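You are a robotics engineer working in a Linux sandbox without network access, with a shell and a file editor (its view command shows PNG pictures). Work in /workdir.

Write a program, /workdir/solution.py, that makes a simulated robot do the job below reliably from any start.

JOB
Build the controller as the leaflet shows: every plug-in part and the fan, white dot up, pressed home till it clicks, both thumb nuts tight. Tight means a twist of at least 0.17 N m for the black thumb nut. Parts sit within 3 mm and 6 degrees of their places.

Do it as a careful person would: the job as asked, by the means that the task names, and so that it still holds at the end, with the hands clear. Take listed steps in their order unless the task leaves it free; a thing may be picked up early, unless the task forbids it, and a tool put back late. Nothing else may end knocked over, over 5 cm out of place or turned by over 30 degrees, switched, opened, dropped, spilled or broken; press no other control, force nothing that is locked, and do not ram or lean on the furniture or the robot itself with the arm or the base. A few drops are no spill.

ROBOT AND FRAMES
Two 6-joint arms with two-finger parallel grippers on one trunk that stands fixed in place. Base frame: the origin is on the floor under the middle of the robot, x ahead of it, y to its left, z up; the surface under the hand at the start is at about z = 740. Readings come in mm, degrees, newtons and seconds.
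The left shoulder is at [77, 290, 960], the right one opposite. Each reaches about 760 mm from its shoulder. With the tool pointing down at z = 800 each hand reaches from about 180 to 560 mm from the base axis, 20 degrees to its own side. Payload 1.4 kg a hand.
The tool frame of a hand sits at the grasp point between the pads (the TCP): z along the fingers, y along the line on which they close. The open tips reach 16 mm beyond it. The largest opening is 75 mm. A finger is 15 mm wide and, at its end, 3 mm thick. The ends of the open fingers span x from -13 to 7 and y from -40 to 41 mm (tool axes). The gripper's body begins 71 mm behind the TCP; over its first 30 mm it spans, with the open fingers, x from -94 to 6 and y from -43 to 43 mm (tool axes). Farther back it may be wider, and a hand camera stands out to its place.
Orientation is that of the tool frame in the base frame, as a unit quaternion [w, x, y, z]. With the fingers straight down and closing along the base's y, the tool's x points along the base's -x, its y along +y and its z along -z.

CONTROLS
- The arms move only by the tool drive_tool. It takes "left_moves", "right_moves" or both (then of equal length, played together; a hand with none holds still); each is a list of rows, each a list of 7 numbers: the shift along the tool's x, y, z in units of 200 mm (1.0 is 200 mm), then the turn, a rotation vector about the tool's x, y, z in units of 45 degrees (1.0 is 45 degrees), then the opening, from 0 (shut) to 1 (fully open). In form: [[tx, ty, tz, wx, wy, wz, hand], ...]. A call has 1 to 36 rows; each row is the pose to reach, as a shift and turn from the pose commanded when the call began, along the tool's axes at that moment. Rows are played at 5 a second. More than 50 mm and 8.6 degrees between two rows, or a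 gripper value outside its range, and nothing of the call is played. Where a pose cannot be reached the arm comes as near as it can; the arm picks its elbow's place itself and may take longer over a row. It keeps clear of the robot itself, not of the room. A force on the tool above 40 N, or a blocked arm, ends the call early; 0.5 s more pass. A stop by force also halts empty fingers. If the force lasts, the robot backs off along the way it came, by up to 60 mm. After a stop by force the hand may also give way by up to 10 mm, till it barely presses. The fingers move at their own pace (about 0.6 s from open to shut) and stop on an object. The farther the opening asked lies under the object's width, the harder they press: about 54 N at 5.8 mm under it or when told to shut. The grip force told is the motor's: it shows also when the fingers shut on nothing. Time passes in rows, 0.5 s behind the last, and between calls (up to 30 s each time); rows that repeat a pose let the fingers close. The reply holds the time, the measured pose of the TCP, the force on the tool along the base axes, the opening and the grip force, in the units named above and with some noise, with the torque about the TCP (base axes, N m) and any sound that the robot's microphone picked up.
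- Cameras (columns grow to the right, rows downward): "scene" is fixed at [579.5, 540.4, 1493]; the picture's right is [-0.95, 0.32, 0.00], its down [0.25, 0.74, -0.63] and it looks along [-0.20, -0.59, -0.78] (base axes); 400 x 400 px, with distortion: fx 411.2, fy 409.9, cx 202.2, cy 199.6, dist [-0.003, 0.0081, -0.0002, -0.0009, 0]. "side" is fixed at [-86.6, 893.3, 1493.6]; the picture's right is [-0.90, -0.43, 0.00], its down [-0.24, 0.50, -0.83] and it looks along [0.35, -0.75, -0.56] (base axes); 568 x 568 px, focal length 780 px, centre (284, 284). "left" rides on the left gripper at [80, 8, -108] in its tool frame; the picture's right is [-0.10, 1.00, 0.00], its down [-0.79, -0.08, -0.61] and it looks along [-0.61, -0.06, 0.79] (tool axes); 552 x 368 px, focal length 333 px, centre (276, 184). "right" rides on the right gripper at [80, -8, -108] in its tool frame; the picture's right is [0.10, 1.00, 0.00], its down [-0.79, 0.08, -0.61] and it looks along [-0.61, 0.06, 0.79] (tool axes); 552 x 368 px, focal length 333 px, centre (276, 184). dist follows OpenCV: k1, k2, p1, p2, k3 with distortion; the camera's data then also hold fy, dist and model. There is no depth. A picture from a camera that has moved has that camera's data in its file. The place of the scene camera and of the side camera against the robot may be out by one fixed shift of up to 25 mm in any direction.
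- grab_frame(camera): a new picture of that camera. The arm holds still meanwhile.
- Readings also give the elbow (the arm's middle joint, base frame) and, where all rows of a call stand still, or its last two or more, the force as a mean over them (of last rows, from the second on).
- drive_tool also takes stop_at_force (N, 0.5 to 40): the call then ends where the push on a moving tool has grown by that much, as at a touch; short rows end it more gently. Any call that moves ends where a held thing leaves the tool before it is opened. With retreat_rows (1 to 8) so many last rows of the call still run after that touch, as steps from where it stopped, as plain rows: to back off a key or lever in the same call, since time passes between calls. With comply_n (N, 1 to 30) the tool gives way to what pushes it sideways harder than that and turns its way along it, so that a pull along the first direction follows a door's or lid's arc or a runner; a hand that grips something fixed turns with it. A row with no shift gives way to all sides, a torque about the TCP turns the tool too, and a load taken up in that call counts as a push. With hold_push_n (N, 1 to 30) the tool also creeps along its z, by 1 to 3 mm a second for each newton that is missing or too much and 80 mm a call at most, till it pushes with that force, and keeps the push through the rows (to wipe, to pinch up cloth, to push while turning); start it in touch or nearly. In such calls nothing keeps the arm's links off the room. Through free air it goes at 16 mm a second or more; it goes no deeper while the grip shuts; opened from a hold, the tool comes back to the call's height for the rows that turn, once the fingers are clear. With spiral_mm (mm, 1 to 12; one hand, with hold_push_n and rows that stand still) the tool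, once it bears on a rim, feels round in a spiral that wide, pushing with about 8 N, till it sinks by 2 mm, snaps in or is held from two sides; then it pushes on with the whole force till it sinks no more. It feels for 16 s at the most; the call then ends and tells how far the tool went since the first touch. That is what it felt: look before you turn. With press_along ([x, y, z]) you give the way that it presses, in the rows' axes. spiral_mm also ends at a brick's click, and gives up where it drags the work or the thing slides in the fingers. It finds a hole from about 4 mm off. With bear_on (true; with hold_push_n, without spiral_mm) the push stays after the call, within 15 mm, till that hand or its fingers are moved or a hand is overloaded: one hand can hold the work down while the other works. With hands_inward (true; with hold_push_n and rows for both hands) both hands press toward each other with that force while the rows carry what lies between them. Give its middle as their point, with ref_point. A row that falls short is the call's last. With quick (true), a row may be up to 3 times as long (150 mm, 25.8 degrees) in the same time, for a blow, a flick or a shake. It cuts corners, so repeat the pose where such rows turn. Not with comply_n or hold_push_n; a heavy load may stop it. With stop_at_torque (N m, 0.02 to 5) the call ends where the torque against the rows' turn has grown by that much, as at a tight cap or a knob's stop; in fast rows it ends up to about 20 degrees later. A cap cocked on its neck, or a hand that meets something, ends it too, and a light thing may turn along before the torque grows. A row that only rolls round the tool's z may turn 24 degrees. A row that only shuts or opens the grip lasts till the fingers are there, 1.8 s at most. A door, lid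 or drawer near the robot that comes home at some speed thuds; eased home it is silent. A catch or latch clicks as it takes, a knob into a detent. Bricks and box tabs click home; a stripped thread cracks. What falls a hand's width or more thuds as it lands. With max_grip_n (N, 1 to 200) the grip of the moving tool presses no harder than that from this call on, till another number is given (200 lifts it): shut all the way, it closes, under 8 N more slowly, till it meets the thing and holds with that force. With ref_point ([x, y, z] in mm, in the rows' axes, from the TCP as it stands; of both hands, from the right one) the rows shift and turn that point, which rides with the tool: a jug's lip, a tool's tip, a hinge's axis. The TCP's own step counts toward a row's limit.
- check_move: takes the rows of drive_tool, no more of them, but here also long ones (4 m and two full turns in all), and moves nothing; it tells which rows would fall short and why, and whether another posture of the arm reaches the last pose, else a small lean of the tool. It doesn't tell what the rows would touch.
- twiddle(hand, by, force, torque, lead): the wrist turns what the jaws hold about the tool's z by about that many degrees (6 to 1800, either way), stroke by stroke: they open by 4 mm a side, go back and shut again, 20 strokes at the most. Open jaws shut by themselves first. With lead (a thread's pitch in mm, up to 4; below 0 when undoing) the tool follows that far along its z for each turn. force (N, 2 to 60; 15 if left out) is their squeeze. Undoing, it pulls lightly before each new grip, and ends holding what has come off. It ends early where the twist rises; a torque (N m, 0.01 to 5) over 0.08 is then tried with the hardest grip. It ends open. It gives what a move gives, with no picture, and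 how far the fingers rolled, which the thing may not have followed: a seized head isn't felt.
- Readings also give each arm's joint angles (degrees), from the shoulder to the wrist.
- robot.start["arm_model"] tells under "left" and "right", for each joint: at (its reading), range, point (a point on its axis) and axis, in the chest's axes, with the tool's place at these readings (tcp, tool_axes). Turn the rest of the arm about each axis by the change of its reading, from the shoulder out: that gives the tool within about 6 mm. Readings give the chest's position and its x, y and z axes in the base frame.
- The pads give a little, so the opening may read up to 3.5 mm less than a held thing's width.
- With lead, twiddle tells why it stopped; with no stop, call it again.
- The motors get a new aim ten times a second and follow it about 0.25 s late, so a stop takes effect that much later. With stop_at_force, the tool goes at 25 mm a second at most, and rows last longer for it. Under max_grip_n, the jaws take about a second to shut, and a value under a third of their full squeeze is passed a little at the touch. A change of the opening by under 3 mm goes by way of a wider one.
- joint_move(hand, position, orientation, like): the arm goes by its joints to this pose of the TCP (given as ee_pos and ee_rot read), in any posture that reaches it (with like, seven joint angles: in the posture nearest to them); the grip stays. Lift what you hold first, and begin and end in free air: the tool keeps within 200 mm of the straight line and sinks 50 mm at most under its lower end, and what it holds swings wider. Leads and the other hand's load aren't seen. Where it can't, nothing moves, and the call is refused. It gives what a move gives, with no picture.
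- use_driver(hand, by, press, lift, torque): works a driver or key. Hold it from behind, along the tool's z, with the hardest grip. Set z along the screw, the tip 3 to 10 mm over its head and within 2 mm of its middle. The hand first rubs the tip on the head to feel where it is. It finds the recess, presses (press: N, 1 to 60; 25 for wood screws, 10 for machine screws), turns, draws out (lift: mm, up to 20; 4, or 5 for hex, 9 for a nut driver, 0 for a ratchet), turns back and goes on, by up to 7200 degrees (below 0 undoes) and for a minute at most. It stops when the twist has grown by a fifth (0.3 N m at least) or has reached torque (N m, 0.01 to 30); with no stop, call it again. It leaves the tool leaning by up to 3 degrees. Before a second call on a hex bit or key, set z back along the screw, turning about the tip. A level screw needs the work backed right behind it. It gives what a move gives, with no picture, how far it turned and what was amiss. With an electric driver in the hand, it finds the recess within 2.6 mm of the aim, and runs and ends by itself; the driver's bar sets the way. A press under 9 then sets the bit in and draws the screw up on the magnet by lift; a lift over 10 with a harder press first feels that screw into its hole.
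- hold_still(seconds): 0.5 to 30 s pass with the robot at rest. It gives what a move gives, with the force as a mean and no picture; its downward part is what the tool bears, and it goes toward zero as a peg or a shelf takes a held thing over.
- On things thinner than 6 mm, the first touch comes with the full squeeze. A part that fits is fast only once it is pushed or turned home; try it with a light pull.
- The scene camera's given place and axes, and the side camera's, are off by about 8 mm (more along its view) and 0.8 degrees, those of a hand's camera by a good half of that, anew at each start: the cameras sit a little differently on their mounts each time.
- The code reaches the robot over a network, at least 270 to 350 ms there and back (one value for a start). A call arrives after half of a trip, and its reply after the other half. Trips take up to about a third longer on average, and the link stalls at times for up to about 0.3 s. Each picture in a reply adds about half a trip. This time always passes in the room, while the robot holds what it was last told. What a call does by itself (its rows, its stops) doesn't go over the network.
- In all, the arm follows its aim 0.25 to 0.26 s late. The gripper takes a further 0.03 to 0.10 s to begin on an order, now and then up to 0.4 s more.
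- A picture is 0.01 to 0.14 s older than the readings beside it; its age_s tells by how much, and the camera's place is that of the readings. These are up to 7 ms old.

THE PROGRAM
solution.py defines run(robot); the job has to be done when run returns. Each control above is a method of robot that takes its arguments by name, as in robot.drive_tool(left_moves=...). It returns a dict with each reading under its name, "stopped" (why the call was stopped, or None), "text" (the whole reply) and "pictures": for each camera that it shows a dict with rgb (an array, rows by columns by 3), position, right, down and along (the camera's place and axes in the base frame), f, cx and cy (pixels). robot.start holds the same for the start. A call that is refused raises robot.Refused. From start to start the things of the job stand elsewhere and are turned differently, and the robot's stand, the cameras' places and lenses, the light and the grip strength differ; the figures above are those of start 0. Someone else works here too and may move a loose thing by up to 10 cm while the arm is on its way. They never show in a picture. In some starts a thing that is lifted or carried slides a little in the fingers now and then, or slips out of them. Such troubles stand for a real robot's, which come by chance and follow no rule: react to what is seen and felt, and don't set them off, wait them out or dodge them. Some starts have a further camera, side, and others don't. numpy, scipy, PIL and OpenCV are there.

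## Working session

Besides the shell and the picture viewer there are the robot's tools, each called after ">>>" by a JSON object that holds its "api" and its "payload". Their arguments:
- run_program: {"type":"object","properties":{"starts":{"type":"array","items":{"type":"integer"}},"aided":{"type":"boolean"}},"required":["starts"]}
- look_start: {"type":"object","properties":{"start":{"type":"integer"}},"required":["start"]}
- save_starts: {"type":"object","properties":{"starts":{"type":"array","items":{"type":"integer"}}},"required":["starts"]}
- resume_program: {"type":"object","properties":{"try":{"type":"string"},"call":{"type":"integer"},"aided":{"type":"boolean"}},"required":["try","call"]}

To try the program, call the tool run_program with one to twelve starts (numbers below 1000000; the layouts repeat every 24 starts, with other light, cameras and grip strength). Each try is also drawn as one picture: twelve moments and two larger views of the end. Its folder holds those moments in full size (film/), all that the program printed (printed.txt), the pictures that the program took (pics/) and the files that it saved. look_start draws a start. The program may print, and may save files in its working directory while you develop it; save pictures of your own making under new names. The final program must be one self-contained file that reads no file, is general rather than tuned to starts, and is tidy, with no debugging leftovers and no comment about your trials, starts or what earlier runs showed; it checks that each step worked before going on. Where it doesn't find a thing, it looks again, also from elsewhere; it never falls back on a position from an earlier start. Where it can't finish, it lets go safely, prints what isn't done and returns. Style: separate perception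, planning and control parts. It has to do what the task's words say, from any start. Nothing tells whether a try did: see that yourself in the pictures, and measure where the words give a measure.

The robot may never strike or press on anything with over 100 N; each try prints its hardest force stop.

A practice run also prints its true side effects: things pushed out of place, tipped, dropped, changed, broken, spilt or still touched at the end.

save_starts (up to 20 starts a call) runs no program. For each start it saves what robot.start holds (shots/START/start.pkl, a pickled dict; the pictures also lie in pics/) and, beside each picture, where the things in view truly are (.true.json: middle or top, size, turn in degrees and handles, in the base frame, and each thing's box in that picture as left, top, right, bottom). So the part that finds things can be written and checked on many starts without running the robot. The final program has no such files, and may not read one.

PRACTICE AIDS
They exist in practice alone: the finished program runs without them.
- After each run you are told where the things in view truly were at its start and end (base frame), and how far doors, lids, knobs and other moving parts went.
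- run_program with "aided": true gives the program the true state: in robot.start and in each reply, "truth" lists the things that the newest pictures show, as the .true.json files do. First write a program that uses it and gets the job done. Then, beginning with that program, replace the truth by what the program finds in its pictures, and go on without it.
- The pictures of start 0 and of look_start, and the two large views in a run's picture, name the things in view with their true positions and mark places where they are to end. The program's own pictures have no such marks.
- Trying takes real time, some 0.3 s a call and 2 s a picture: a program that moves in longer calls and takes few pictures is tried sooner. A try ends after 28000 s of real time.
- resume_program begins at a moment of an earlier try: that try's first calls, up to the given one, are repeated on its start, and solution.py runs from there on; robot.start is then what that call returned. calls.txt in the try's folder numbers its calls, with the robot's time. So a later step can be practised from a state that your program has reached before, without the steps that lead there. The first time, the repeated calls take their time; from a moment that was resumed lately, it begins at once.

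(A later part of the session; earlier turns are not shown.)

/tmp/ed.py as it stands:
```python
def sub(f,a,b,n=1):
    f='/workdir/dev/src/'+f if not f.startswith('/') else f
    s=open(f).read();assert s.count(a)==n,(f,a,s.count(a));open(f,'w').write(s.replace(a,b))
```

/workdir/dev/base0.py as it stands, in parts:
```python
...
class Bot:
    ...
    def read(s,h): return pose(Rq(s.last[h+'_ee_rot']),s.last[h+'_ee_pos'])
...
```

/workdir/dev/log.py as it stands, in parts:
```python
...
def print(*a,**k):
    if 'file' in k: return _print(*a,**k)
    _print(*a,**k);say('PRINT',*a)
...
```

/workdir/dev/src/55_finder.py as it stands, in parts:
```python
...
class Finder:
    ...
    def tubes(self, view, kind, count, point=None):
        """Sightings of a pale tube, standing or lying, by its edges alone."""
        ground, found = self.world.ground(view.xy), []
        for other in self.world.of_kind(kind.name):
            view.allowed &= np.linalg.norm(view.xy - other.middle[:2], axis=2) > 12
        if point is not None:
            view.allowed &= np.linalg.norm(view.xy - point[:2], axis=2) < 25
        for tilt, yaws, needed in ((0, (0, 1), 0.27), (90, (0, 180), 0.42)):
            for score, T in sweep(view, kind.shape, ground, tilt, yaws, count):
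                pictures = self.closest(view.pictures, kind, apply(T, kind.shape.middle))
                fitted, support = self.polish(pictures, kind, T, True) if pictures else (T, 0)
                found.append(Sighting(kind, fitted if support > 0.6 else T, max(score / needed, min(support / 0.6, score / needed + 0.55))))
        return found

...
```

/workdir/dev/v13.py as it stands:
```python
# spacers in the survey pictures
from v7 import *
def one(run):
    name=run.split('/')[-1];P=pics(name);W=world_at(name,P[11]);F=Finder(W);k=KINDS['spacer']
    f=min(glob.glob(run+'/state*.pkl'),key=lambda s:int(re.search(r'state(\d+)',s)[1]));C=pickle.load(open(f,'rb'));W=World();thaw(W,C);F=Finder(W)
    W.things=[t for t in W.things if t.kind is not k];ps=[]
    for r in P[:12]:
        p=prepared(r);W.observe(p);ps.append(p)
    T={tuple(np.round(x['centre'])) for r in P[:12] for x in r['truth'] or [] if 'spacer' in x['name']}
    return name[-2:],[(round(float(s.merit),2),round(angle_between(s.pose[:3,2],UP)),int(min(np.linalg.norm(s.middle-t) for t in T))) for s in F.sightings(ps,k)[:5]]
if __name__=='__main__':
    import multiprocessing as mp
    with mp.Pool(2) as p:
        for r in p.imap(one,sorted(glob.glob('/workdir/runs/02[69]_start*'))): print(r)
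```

```bash
cd /workdir/dev; python3 - <<'E'
from ed import sub
sub('55_finder.py','min(support / 0.6, score / needed + 0.55)','min(support / 0.77, score / needed + 0.45)')
E
OMP_NUM_THREADS=1 OPENBLAS_NUM_THREADS=1 timeout 550 python3 v13.py | cut -c1-80; cd /workdir/runs; sed -n '/== spacer/,/== bridge/p' 029_start89/log.txt | cut -c1-150 | head -70
```

```text
('72', [(2.12, 0, 9), (2.09, 0, 9), (0.95, 89, 388), (0.82, 90, 224), (0.71, 0, 
('73', [(2.15, 1, 9), (2.07, 0, 9), (0.85, 88, 284), (0.8, 0, 412), (0.62, 90, 4
('74', [(2.09, 0, 12), (1.92, 0, 11), (0.95, 91, 255), (0.83, 90, 617), (0.76, 0
('75', [(2.17, 0, 5), (1.94, 0, 5), (0.84, 90, 92), (0.49, 0, 424), (0.48, 90, 8
('76', [(1.46, 0, 10), (1.24, 0, 10), (0.88, 92, 297), (0.5, 90, 57), (0.44, 90,
('77', [(2.2, 0, 6), (1.84, 0, 5), (1.02, 87, 367), (0.6, 90, 380), (0.56, 0, 34
('78', [(1.6, 0, 3), (1.42, 0, 6), (0.91, 91, 412), (0.8, 89, 427), (0.44, 0, 22
('79', [(2.24, 0, 8), (1.96, 0, 8), (0.98, 88, 298), (0.63, 90, 135), (0.53, 0, 
('80', [(2.09, 0, 8), (1.78, 0, 6), (0.97, 89, 367), (0.8, 93, 371), (0.66, 90, 
('81', [(2.02, 0, 14), (1.84, 0, 10), (1.08, 88, 153), (0.88, 90, 575), (0.61, 9
('82', [(2.26, 0, 13), (1.29, 0, 11), (0.97, 90, 112), (0.82, 90, 480), (0.79, 9
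('83', [(2.17, 0, 9), (1.58, 0, 11), (1.04, 0, 442), (0.93, 91, 115), (0.81, 89,
('84', [(2.13, 0, 12), (2.07, 0, 11), (0.93, 90, 161), (0.92, 88, 212), (0.73, 0
('85', [(2.2, 0, 8), (2.03, 0, 9), (0.68, 90, 304), (0.67, 0, 424), (0.63, 90, 3
('86', [(2.02, 0, 4), (1.01, 1, 4), (0.92, 91, 146), (0.8, 90, 224), (0.75, 90, 
('87', [(2.23, 0, 7), (1.41, 0, 6), (0.95, 89, 277), (0.76, 90, 76), (0.6, 0, 25
('88', [(2.05, 0, 8), (1.94, 0, 7), (0.98, 87, 389), (0.97, 88, 258), (0.79, 0, 
('89', [(1.45, 0, 16), (1.16, 0, 11), (0.96, 88, 309), (0.81, 90, 601), (0.58, 9
('90', [(2.15, 0, 5), (1.98, 0, 6), (0.89, 90, 326), (0.74, 90, 288), (0.74, 90,
('91', [(2.28, 0, 6), (2.19, 0, 5), (0.91, 89, 334), (0.87, 91, 151), (0.8, 93, 
('92', [(2.21, 0, 14), (2.14, 0, 14), (0.96, 90, 225), (0.88, 90, 84), (0.62, 90
('93', [(1.99, 0, 10), (1.96, 0, 9), (0.99, 91, 291), (0.96, 89, 431), (0.32, 0,
('94', [(2.09, 0, 14), (1.41, 0, 17), (0.92, 92, 178), (0.62, 90, 420), (0.58, 9
('95', [(2.2, 0, 8), (1.57, 0, 9), (0.96, 90, 243), (0.76, 90, 62), (0.65, 90, 3
== spacer c290 t532 cpu61
   look#73 c293 l hol90 
   look#74 c295 l  
   identify spacer [535. 142. 771.] -> [536. 143. 771.] merit 1.24 tilt 0
  enter spacer [536. 144. 771.] m1.24  [err [ -0.1 -17.4   0.5] y0 t0/0]
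  pick c295 left final=True w14.0 at[533. 149. 791.] lean45 q[  8.  43.  99.   6.  58. -41.] grasp[-6.5  0.  41.3] open8 risk1.7
   look#75 c297 l hol85 bas75 boa85 bri93 spa47 fan93 
   close w12.8
   shut w12.8 off [-0.2  0.2  0.1]  [err [ -0.8 -15.8   0.1] y0 t0/0]
   look#76 c309 l *spa27 bri90 fan91 nut91  [err [-11.8 -12.3  -0.3] y0 t0/1]
   look#77 c311 l *spa22 bri92 fan94 nut91  [err [-12.2 -12.1   0.4] y0 t0/0]
    push4 c314 [-1.  -1.7 44.9]  F[-3  4  1] Tz0.0 w12.8  
    push4 c315 [-1.3 -0.9 44.7]  F[-2  2  7] Tz-0.02 w12.8  
    push4 c316 [-1.  -1.1 45.2]  F[-3  3  2] Tz0.0 w12.8  
    push4 c317 [-0.9 -1.1 44.7]  F[-4  5  4] Tz-0.01 w12.8  
    push4 c318 [-0.5 -1.5 44.5]  F[-2  2  7] Tz-0.01 w12.8  
    push4 c319 [-1.  -0.7 45.2]  F[-3  3  2] Tz0.01 w12.8  
    push4 c320 [-0.9 -1.  45. ]  F[-1  2  7] Tz-0.02 w12.8  
   look#78 c325 l *spa13 bri88 fan95 nut93  [err [-12.3 -12.9  -0.4] y0 t0/0]
   look#79 c329 l *spa24 bri91 fan91 nut92  [err [-12.6 -12.3   0.2] y0 t0/1]
    push4 c332 [ 6.7  4.8 17. ]  F[ 1 -2  1] Tz0.0 w12.8  
   look#80 c338 l *spa9 bri88 fan95 nut89  [err [-12.3 -12.6   0.1] y0 t0/0]
    push4 c341 [ 6.8  2.1 24. ]  F[ 0 -1  1] Tz0.0 w12.8  
   look#81 c347 l *spa18 bri92/11 fan93 nut95  [err [-12.2 -12.    0.2] y0 t0/0]
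   look#82 c350 l *spa12 bri90 fan92 nut96  [err [-13.1 -12.    0.6] y0 t0/0]
    push4 c353 [ 6.5  5.1 19.5]  F[1 0 0] Tz0.02 w12.8  
   look#83 c359 l *spa20 bri93 fan94 nut92  [err [-12.2 -12.4   0.2] y0 t0/0]
   look#84 c362 l *spa23 bri93 fan92 nut91  [err [-13.1 -12.3   0.6] y0 t0/0]
    push4 c365 [ 6.3  2.7 33. ]  F[0 0 1] Tz-0.01 w12.5  
    push4 c366 [ 7.4  3.8 -2. ]  F[-1  0  6] Tz-0.01 w12.5  
   look#85 c374 l *spa18 bri87 fan95 nut96  [err [-12.7 -12.3  -0.1] y0 t1/1]
    push4 c377 [ 6.4  3.3 14.1]  F[ 0 -1  0] Tz0.01 w12.5  
   look#86 c381 l *spa23 bri91 fan95 nut92  [err [-12.2 -12.1  -0.2] y0 t1/1]
   look#87 c383 l *spa14 bri92 fan95 nut90  [err [-12.7 -12.6   0.4] y0 t0/0]
    push4 c386 [ 5.1  5.4 25.3]  F[0 0 0] Tz-0.02 w12.5  
   look#88 c392 l *spa18 bri89/12 fan96 nut96  [err [-12.3 -12.    0.2] y0 t0/0]
    push4 c395 [ 6.9  1.4 21.5]  F[ 1 -1  1] Tz-0.03 w12.5  
   look#89 c402 l *spa14 bri88/9 fan94 nut95  [err [-12.9 -12.4  -0.4] y0 t0/1]
   look#90 c404 l *spa18 bri91 fan92 nut97  [err [-13.2 -11.9   0.1] y0 t0/1]
    push4 c407 [ 6.5  4.2 10.8]  F[-1  1  0] Tz-0.02 w12.1  
   look#91 c414 l *spa18 bri90 fan93 nut93  [err [-12.5 -12.4   0.1] y0 t0/1]
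    push4 c417 [ 5.9  4.7 37.5]  F[ 0 -1  2] Tz0.07 w12.1  
   look#92 c423 l *spa11 bri88 fan94 nut94  [err [-13.3 -12.4   0.1] y0 t0/1]
   look#93 c427 l *spa15 bri90 fan92 nut94  [err [-12.5 -12.5   0.3] y0 t0/2]
    push4 c430 [ 7.1  1.8 17.1]  F[0 0 2] Tz0.01 w12.1  
   look#94 c434 l *spa18 bri89/34 fan93 nut95  [err [-12.7 -12.2   0.7] y0 t0/2]
   look#95 c437 l *spa10 bri91 fan92 nut95  [err [-12.4 -12.1   0. ] y0 t0/2]
   look#96 c439 l *spa5 bri89/14 fan94 nut91  [err [-13.1 -12.2   0.5] y0 t0/1]
    push4 c442 [ 5.7  4.8 12.1]  F[-2  1  0] Tz-0.05 w12.1  
   look#97 c446 l *spa22 bri90 fan94 nut91  [err [-12.2 -11.8   0.4] y0 t1/2]
    push4 c449 [ 6.7  2.  21.4]  F[ 1 -1  1] Tz-0.01 w12.1  
   look#98 c455 l *spa15 bri90 fan94 nut88  [err [-12.7 -12.5   0.3] y0 t0/1]
    push4 c458 [ 7.   2.8 10.8]  F[-1  2  1] Tz-0.01 w12.1  
   look#99 c462 l *spa21 bri90 fan93 nut92  [err [-12.6 -11.6  -0.1] y0 t1/2]
    push4 c465 [ 4.6  7.6 28.9]  F[0 1 2] Tz0.04 w12.1  
   look#100 c472 l *spa13 bri89 fan94 nut92  [err [-12.4 -12.8   0.4] y0 t0/1]
   look#101 c474 l *spa24 bri90 nut95 fan93  [err [-13.  -12.6  -0.1] y0 t1/2]
    push4 c477 [ 7.3  1.7 24. ]  F[ 2 -2  0] Tz0.03 w12.1  
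   look#102 c484 l *spa15 bri91 fan94 nut97  [err [-12.7 -12.2   0.6] y0 t1/2]
    push4 c487 [ 5.9  5.6 10.8]  F[-2  3  0] Tz0.0 w12.1  
   look#103 c494 l *spa26 bri92 nut91 fan94  [err [-12.9 -12.    0.4] y0 t1/2]
   look#104 c496 l *spa13 bri89 fan94 nut94  [err [-13.2 -12.7  -0.3] y0 t0/1]
    push4 c499 [-2.4 -1.6 13.8]  F[-1  1  1] Tz-0.03 w12.1  
    push4 c500 [-1.9 -2.   0.8]  F[-1  2  2] Tz0.01 w12.1  
    push5 c501 [-2.2 -1.4 -1.3]  F[-4  6 10] Tz0.03 w12.1  
   look#105 c506 l bri85 spa40 fan89 nut96 
   left at [ -6.8 -13.4  -1.    0.2  -0.1   1.3] True  [err [-26.4 -14.6  -0.9] y0 t0/0]
== spacer c506 t880 cpu71
   look#106 c509 r bas78 boa79/12 bri97 nut87 nut97 
   look#107 c511 r boa60 bas84/15 bri74 nut96 
```

```bash
cd /workdir/dev; python3 - <<'E'
from ed import sub
sub('55_finder.py','''        for tilt, yaws, needed in ((0, (0, 1), 0.27), (90, (0, 180), 0.42)):''','''        for tilt, yaws, needed, credit in ((0, (0, 1), 0.27, 0.4), (90, (0, 180), 0.42, 0.2)):''')
sub('55_finder.py','score / needed + 0.45)','score / needed + credit)')
sub('55_finder.py','''        """Sightings of a pale tube, standing or lying, by its edges alone."""''','''        """Sightings of a pale tube, standing or lying, by its edges alone. A close fit earns faint edges some credit."""''')
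E
cd /workdir/runs; python3 - <<'E'
import re,glob
for run in sorted(glob.glob('029_*')):
    L=open(run+'/log.txt').read();parts=re.split(r'^== ',L,flags=re.M)[1:]
    print(run[-2:],' '.join(f"{p[:3]}{p.count('push4')+p.count('push25')}"+(f"/{p.count('turn')}" if p.startswith('nut') else '') for p in parts))
E
sed -n '/== driver c157/,/PRINT/p' 029_start92/log.txt | head -3; grep -n "spa[0-9]*" 029_start89/log.txt | tail -12 | cut -c1-120
```

```text
84 boa3 pro1 dri1 dri1 dri1 dri1 dri1 fus1 rel1 ter1 ter1 spa2 spa14 bri7 nut1/25 nut3/17 fan2
85 boa3 pro1 dri1 dri1 dri1 fus1 rel1 ter1 ter1 spa0 spa8 spa12 bri7 nut2/16 nut0/0 nut1/0 nut1/0 nut1/17 fan1
86 boa3 pro1 dri1 dri1 dri1 fus1 rel1 ter1 ter1 spa14 spa5 bri3 nut1/19 nut1/18 fan1
87 boa3 pro1 pro1 dri1 dri2 dri1 dri1 fus1 rel1 rel1 ter1 ter1 spa5 spa0 spa1 spa0 spa1 spa3 bri2 nut1/18 nut1/17 fan1
88 boa4 pro1 pro1 dri1 dri1 dri1 fus1 rel1 ter1 ter1 spa5 spa9 bri1 nut2/24 nut1/29 fan2
89 boa2 pro1 dri1 dri1 dri1 fus2 rel1 ter1 ter1 spa26 spa0 spa2 bri4 nut4/21 nut1/20 fan1
90 boa5 pro1 pro1 dri1 dri1 dri1 dri1 dri1 fus1 rel2 ter1 ter2 ter1 ter1 spa3 spa10 bri15 nut1/19 nut1/0 nut1/17 fan1
91 boa3 pro0 pro0 pro0 pro0 pro0 pro1 pro1 dri1 dri1 dri1 fus1 rel1 ter2 ter1 spa2 spa22 bri4 nut1/19 nut2/41 fan1
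92 boa5 pro1 pro1 dri1 dri1 dri0 dri1 fus1 rel1 ter1 ter1 spa0 spa2 spa1 spa0 spa1 spa2 bri7 bri1 nut1/17 nut1/0 nut1/17 fan1
93 boa3 pro2 dri1 dri1 dri0 dri1 dri1 dri1 fus1 rel1 ter1 ter1 ter1 spa4 spa18 bri1 nut1/16 nut1/17 fan2
94 boa12 pro1 dri1 dri1 dri1 fus2 rel1 ter1 ter1 spa3 spa5 bri4 nut4/18 nut4/38 fan1 fan2
95 boa2 pro1 pro0 pro1 dri1 dri1 dri1 fus1 rel1 ter1 ter1 spa3 spa9 bri2 nut3/18 nut1/18 fan1
== driver c157 t294 cpu45
   look#37 c159 l rel76 hol91 
   look#38 c161 l hol88 rel81 
231:   look#105 c506 l bri85 spa40 fan89 nut96 
233:== spacer c506 t880 cpu71
236:   identify spacer [ 391. -230.  788.] -> [ 406. -229.  789.] merit 1.89 tilt 0
237:  enter spacer [ 405. -228.  789.] m1.89  [err [-11.6 -13.2   0.3] y0 t0/0]
238:== spacer c511 t897 cpu72
241:   identify spacer [329.  63. 771.] -> [340.  65. 772.] merit 1.40 tilt 0
242:  enter spacer [338.  65. 771.] m1.40  [err [ -3.3 -11.3   0.5] y0 t0/0]
244:   look#110 c517 r hol93 spa64 
247:   look#111 c528 r *spa13 hol96 bas94  [err [ -5.5 -13.5  -0.4] y0 t0/1]
248:   look#112 c530 r *spa11 hol96 bas94  [err [ -6.3 -12.8  -0.1] y0 t0/0]
252:   look#113 c539 r bas96 hol94 spa16 
254:   look#114 c541 r bas95 hol98 spa85 
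```

```bash
cd /workdir/dev && python3 build.py aid.py log.py && wc -l /workdir/solution.py && cat aid.py && cat log.py && cat build.py
```

```text
2503 lines
2503 /workdir/solution.py
import pickle, time
np.set_printoptions(precision=2, suppress=True, linewidth=170)
NAMES={'fan bridge':'bridge','main board':'board','controller base':'base','thumb nut':'nut','black fan':'fan','terminal':'terminal','processor':'processor','driver':'driver','fuse':'fuse','spacer':'spacer','relay':'relay'}
def kind_of(x): return next((v for n,v in NAMES.items() if n in x['name']),None)
def truth_world(W,T):
    for x in T:
        k=KINDS[kind_of(x)];P=flat(0,0,0,x['yaw']);P[:3,3]=np.array(x['centre'])-P[:3,:3]@k.shape.middle
        P[2,3]={'board':758.6,'base':755.8,'bridge':760}.get(k.name,740 if x['foot_top_z'][0]<744 else 749)
        W.put(Thing(k,P),P,spread(1,1,.2,.2,.2,.7))
    if W.one('board'):
        b=W.one('board').pose;P=flat(b[0,3]-40,b[1,3]+237,749,-90);W.put(Thing(KINDS['holders'],P),P,spread(2,2,.01,.01,.01,1))
def brief(r,h):
    t=[l for l in r['text'].splitlines() if not any(l.startswith(k) for k in('left_','right_','chest','clock','truth'))]
    return f"t{r['clock']:.0f} pos{np.array(r[h+'_ee_pos'])} F{np.array(r[h+'_wrist_force'])} T{np.array(r[h+'_ft_torque'])} w{r[h+'_grip_width']} g{r[h+'_finger_force']} {r['stopped']} | "+' '.join(t)[:400]
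import sys, os, traceback
LOG=open('log.txt','w');STATE=dict(calls=0,truth=None,job=None,pics=[],cpu=time.process_time())
def say(*a): print(*a,file=LOG,flush=True)
def short(r,h):
    t=' '.join(l for l in r['text'].splitlines() if not any(l.startswith(k) for k in('left_','right_','chest','clock','truth')))
    t=re.sub(r"(left|right) joints allow a turn about the tool's z of: \[[^]]*\]|stopped in row.*|the (left|right) tool went since the first touch:",'',t)
    t=re.sub(r'stops so far: \d+, the hardest at','max',t)
    return f"F{np.round(r[h+'_wrist_force']).astype(int)} Tz{r[h+'_ft_torque'][2]} w{r[h+'_grip_width']} {re.sub(r'stopped in row|; the commanded.*','',r['stopped'] or '')} {' '.join(t.split())[:150]}"
def true_of(name,near):
    c=[x for x in STATE['truth'] or [] if kind_of(x)==name]
    return min(c,key=lambda x:np.linalg.norm(np.array(x['centre'])-near)) if c else None
def vs_truth(th,P=None):
    W=STATE['job'].world;P=th.pose if P is None else P;m=apply(P,th.shape.middle);x=true_of(th.kind.name,m)
    if not x: return ''
    return f" [err {(m-x['centre']).round(1)} y{0 if th.kind.round else wrap(yaw_of(P)-x['yaw'],360/len(th.kind.symmetries)):.0f} t{angle_between(P[:3,2],UP):.0f}/{x['tilt']:.0f}]"
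def hook(cls,name,before=None,after=None):
    f=getattr(cls,name)
    def g(self,*a,**k):
        if before: before(self,*a,**k)
        r=f(self,*a,**k)
        if after: after(self,r,*a,**k)
        return r
    setattr(cls,name,g)
def _call(s,r,name,**k):
    STATE['calls']+=1
    h='left' if 'left_moves' in k else 'right'
    if (r['stopped'] and 'spiral_mm' not in k) or 'out of reach' in r['text'] or 'thud' in r['text']: say(f'   ! c{STATE["calls"]}',short(r,h))
hook(Link,'call',after=_call)
def _picture(self,data=None):
    r=self.link.robot.grab_frame(camera=self.name);STATE['calls']+=1;STATE['truth']=r.get('truth');STATE['data']=r['pictures'][self.name]
    return _old_picture(self,STATE['data'])
_old_picture=Hand.picture;Hand.picture=_picture
def _observe(s,fits,p):
    if hasattr(p,'logged'): return
    p.logged=1;load=s.load_of(p.hand)
    d=STATE['data'];STATE['pics'].append(dict(call=STATE['calls'],hand=p.hand,opening=p.opening,camera=p.camera,truth=STATE['truth'],joints=p.joints,eye=s.arms[p.hand].eye,
        data={k:(np.asarray(v) if k!='rgb' else cv2.imencode('.png',np.asarray(v))[1]) for k,v in d.items() if k in('rgb','f','cx','cy','right','down','along','position')},
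        things=[(t.kind.name,t.pose if not t.hand else p.camera@inv(s.arms[p.hand].eye)@t.grip,t.hand,t.built_in) for t in s.things]))
    say(f'   look#{len(STATE["pics"])-1} c{STATE["calls"]} {p.hand[0]}',' '.join(f'{"*" if t.hand else ""}{t.kind.name[:3]}{f.support*100:.0f}'+(f'/{f.surprise:.0f}' if f.surprise>9 else '') for t,f in fits.items()),
        vs_truth(load,p.camera@inv(s.arms[p.hand].eye)@load.grip) if load else '')
hook(World,'observe',after=_observe)
hook(Finder,'identify',after=lambda s,r,pics,kind,pt,lean: lean and say(f'   identify {kind.name} {pt.round()} -> {r.middle.round()} merit {r.merit:.2f} tilt {angle_between(r.pose[:3,2],UP):.0f}'))
hook(Finder,'enter',after=lambda s,r,th,si,p=None: say(f'  enter {th.kind.name} {th.middle.round()} m{si.merit:.2f}',vs_truth(th)))
hook(Scout,'search',before=lambda s,th: say('  SEARCH',th.kind.name),after=lambda s,r,th: say('  search ->',r))
hook(Arms,'calibrate',after=lambda s,r,h: say('eye',h.name,twist(inv(camera_mount(h.name))@h.arm.eye)))
hook(Arms,'go',after=lambda s,r,h,T,o=None: h.miss(T)>10 and say(f'   go miss {h.miss(T):.0f}',T[:3,3].round(),h.joints.round()))
def _pick(s,tr):
    T=tr.thing.pose@tr.approach;say(f'  pick c{STATE["calls"]} {tr.hand} final={tr.final} w{tr.width} at{T[:3,3].round()} lean{angle_between(T[:3,2],-UP):.0f} q{s.world.arms[tr.hand].joints_for(T).round()} grasp{tr.grasp[:3,3].round(1)}'+f' open{tr.opening-tr.width:.0f} risk{tr.risk:.1f}'+('' if tr.final else f' to{tr.target[:3,3].round()} tilt{angle_between(tr.target[:3,2],UP):.0f}'))
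hook(Fitter,'pick',before=_pick)
hook(World,'take',after=lambda s,r,th,h,found,planned: say(f'   shut w{STATE["job"].arms.hands[h].width} off',twist(found@inv(planned))[:3].round(1),vs_truth(th)))
def _push(s,r,force,*a,**k):
    J=STATE['job'];th=J.world.load_of(s.name);st=J.open_steps[0]
    if th:
        P=inv(st.goal(J.world))@s.pose@th.grip;say(f'    push{force} c{STATE["calls"]}',P[:3,3].round(1),'' if th.kind.round else f'y{wrap(yaw_of(P),90):.1f}',short(r,s.name))
hook(Hand,'push',after=_push)
def _play(s,r,aims,**k):
    J=STATE['job'];th=J.world.load_of(s.name)
    if th and th.kind.name=='nut' and ('stop_at_torque' in k or (len(aims)==3 and aims[0] is aims[1])):
        P=inv(J.open_steps[0].goal(J.world))@s.pose@th.grip;say(f'    turn{len(aims)}',P[:3,3].round(1),short(s.link.reply,s.name))
hook(Hand,'play',after=_play)
hook(Fitter,'drag',before=lambda s,th,n,T,m: say('  DRAG',th.kind.name,n,m.round(),'lean %.0f'%angle_between(T[:3,2],-UP),s.world.arms[n].joints_for(T).round()))
def _mounted(s,r,step,turn):
    say('   left at',min((twist(inv(step.goal(s.world)@y)@s.thing.pose) for y in s.thing.kind.symmetries),key=lambda x:abs(x[5])).round(1),s.thing.confirmed,vs_truth(s.thing))
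hook(Fitter,'mount',after=_mounted)
def _freeze(J):
    W=J.world;ix=lambda t:None if t is None else W.things.index(t)
    return dict(cov=W.cov,arms={h:(a.errors,a.eye) for h,a in W.arms.items()},last=W.last_joints,fix=[([(s.corners,s.stuff) for s in sh.solids],T) for sh,T in W.fixtures],
      rests=[(n,T) for n,(sh,T) in zip(('board','bridge'),W.rests)],left=len(J.open_steps),busy=J.arms.busy,hands={h:(x.opening,x.aim) for h,x in J.arms.hands.items()},
      things=[(t.kind.name,t.pose,t.rows,ix(t.parent),t.seat,t.built_in,t.misses,t.failures) for t in W.things])
def thaw(W,C):
    W.cov,W.last_joints=C['cov'].copy(),dict(C['last'])
    for h,(e,y) in C['arms'].items(): W.arms[h].errors,W.arms[h].eye=e.copy(),y
    W.fixtures=[(Shape([Solid(c[:len(c)//2],c[len(c)//2:],st) for c,st in so]),T) for so,T in C['fix']];W.rests=[(KINDS[n].shape,T) for n,T in C['rests']]
    W.things=[Thing(KINDS[x[0]],x[1]) for x in C['things']]
    for t,x in zip(W.things,C['things']): t.rows,t.parent,t.seat,t.built_in,t.misses,t.failures=x[2],None if x[3] is None else W.things[x[3]],np.eye(4) if x[4] is None else x[4],x[5],x[6],list(x[7])
    for t in W.assembly()[1:]: W.build_in(t,W.one('base'),[s for s in LEAFLET if s.kind is t.kind][0].seat);t.confirmed=True
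def _attempt(s,step):
    say(f'== {step.kind.name} c{STATE["calls"]} t{s.arms.link.reply["clock"]:.0f} cpu{time.process_time()-STATE["cpu"]:.0f}')
    pickle.dump(_freeze(s),open(f'state{STATE["calls"]}.pkl','wb'))
hook(Job,'attempt',before=_attempt)
def _init(s,r,robot): STATE['job']=s;STATE['truth']=robot.start.get('truth')
hook(Job,'__init__',after=_init)
if 'RESUME' in globals():
    def _prepare(s):
        C=pickle.load(open(f'/workdir/runs/{RESUME[0]}/state{RESUME[1]}.pkl','rb'));thaw(s.world,C);STATE['calls']=RESUME[1]
        s.open_steps=LEAFLET[-C['left']:][:RESUME[2]];s.arms.busy=C['busy'];s.arms.link.call('hold_still',seconds=.5)
        for h,(o,a) in C['hands'].items(): s.arms.hands[h].opening,s.arms.hands[h].aim=o,a
    Job.prepare=_prepare
_run=run;_print=print
def print(*a,**k):
    if 'file' in k: return _print(*a,**k)
    _print(*a,**k);say('PRINT',*a)
def run(robot):
    try: _run(robot)
    except Exception: say(traceback.format_exc());_print(traceback.format_exc()[-600:])
    finally:
        say(f'END c{STATE["calls"]} t{STATE["job"].arms.link.reply["clock"]:.0f} cpu{time.process_time()-STATE["cpu"]:.0f}');pickle.dump(STATE['pics'],open('pics.pkl','wb'))
hook(Hand,'set_opening',after=lambda s,r,o,**k: o==0 and not STATE['job'].world.load_of(s.name) and say(f'   close w{s.width}'))
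import sys,glob
s=''.join(open(f).read() for f in sorted(glob.glob('/workdir/dev/src/*.py')))
for t in sys.argv[1:]: s+='\n\n'+open('/workdir/dev/'+t).read()
open('/workdir/solution.py','w').write(s.rstrip()+'\n')
compile(s,'solution','exec');print(len(s.splitlines()),'lines')
```

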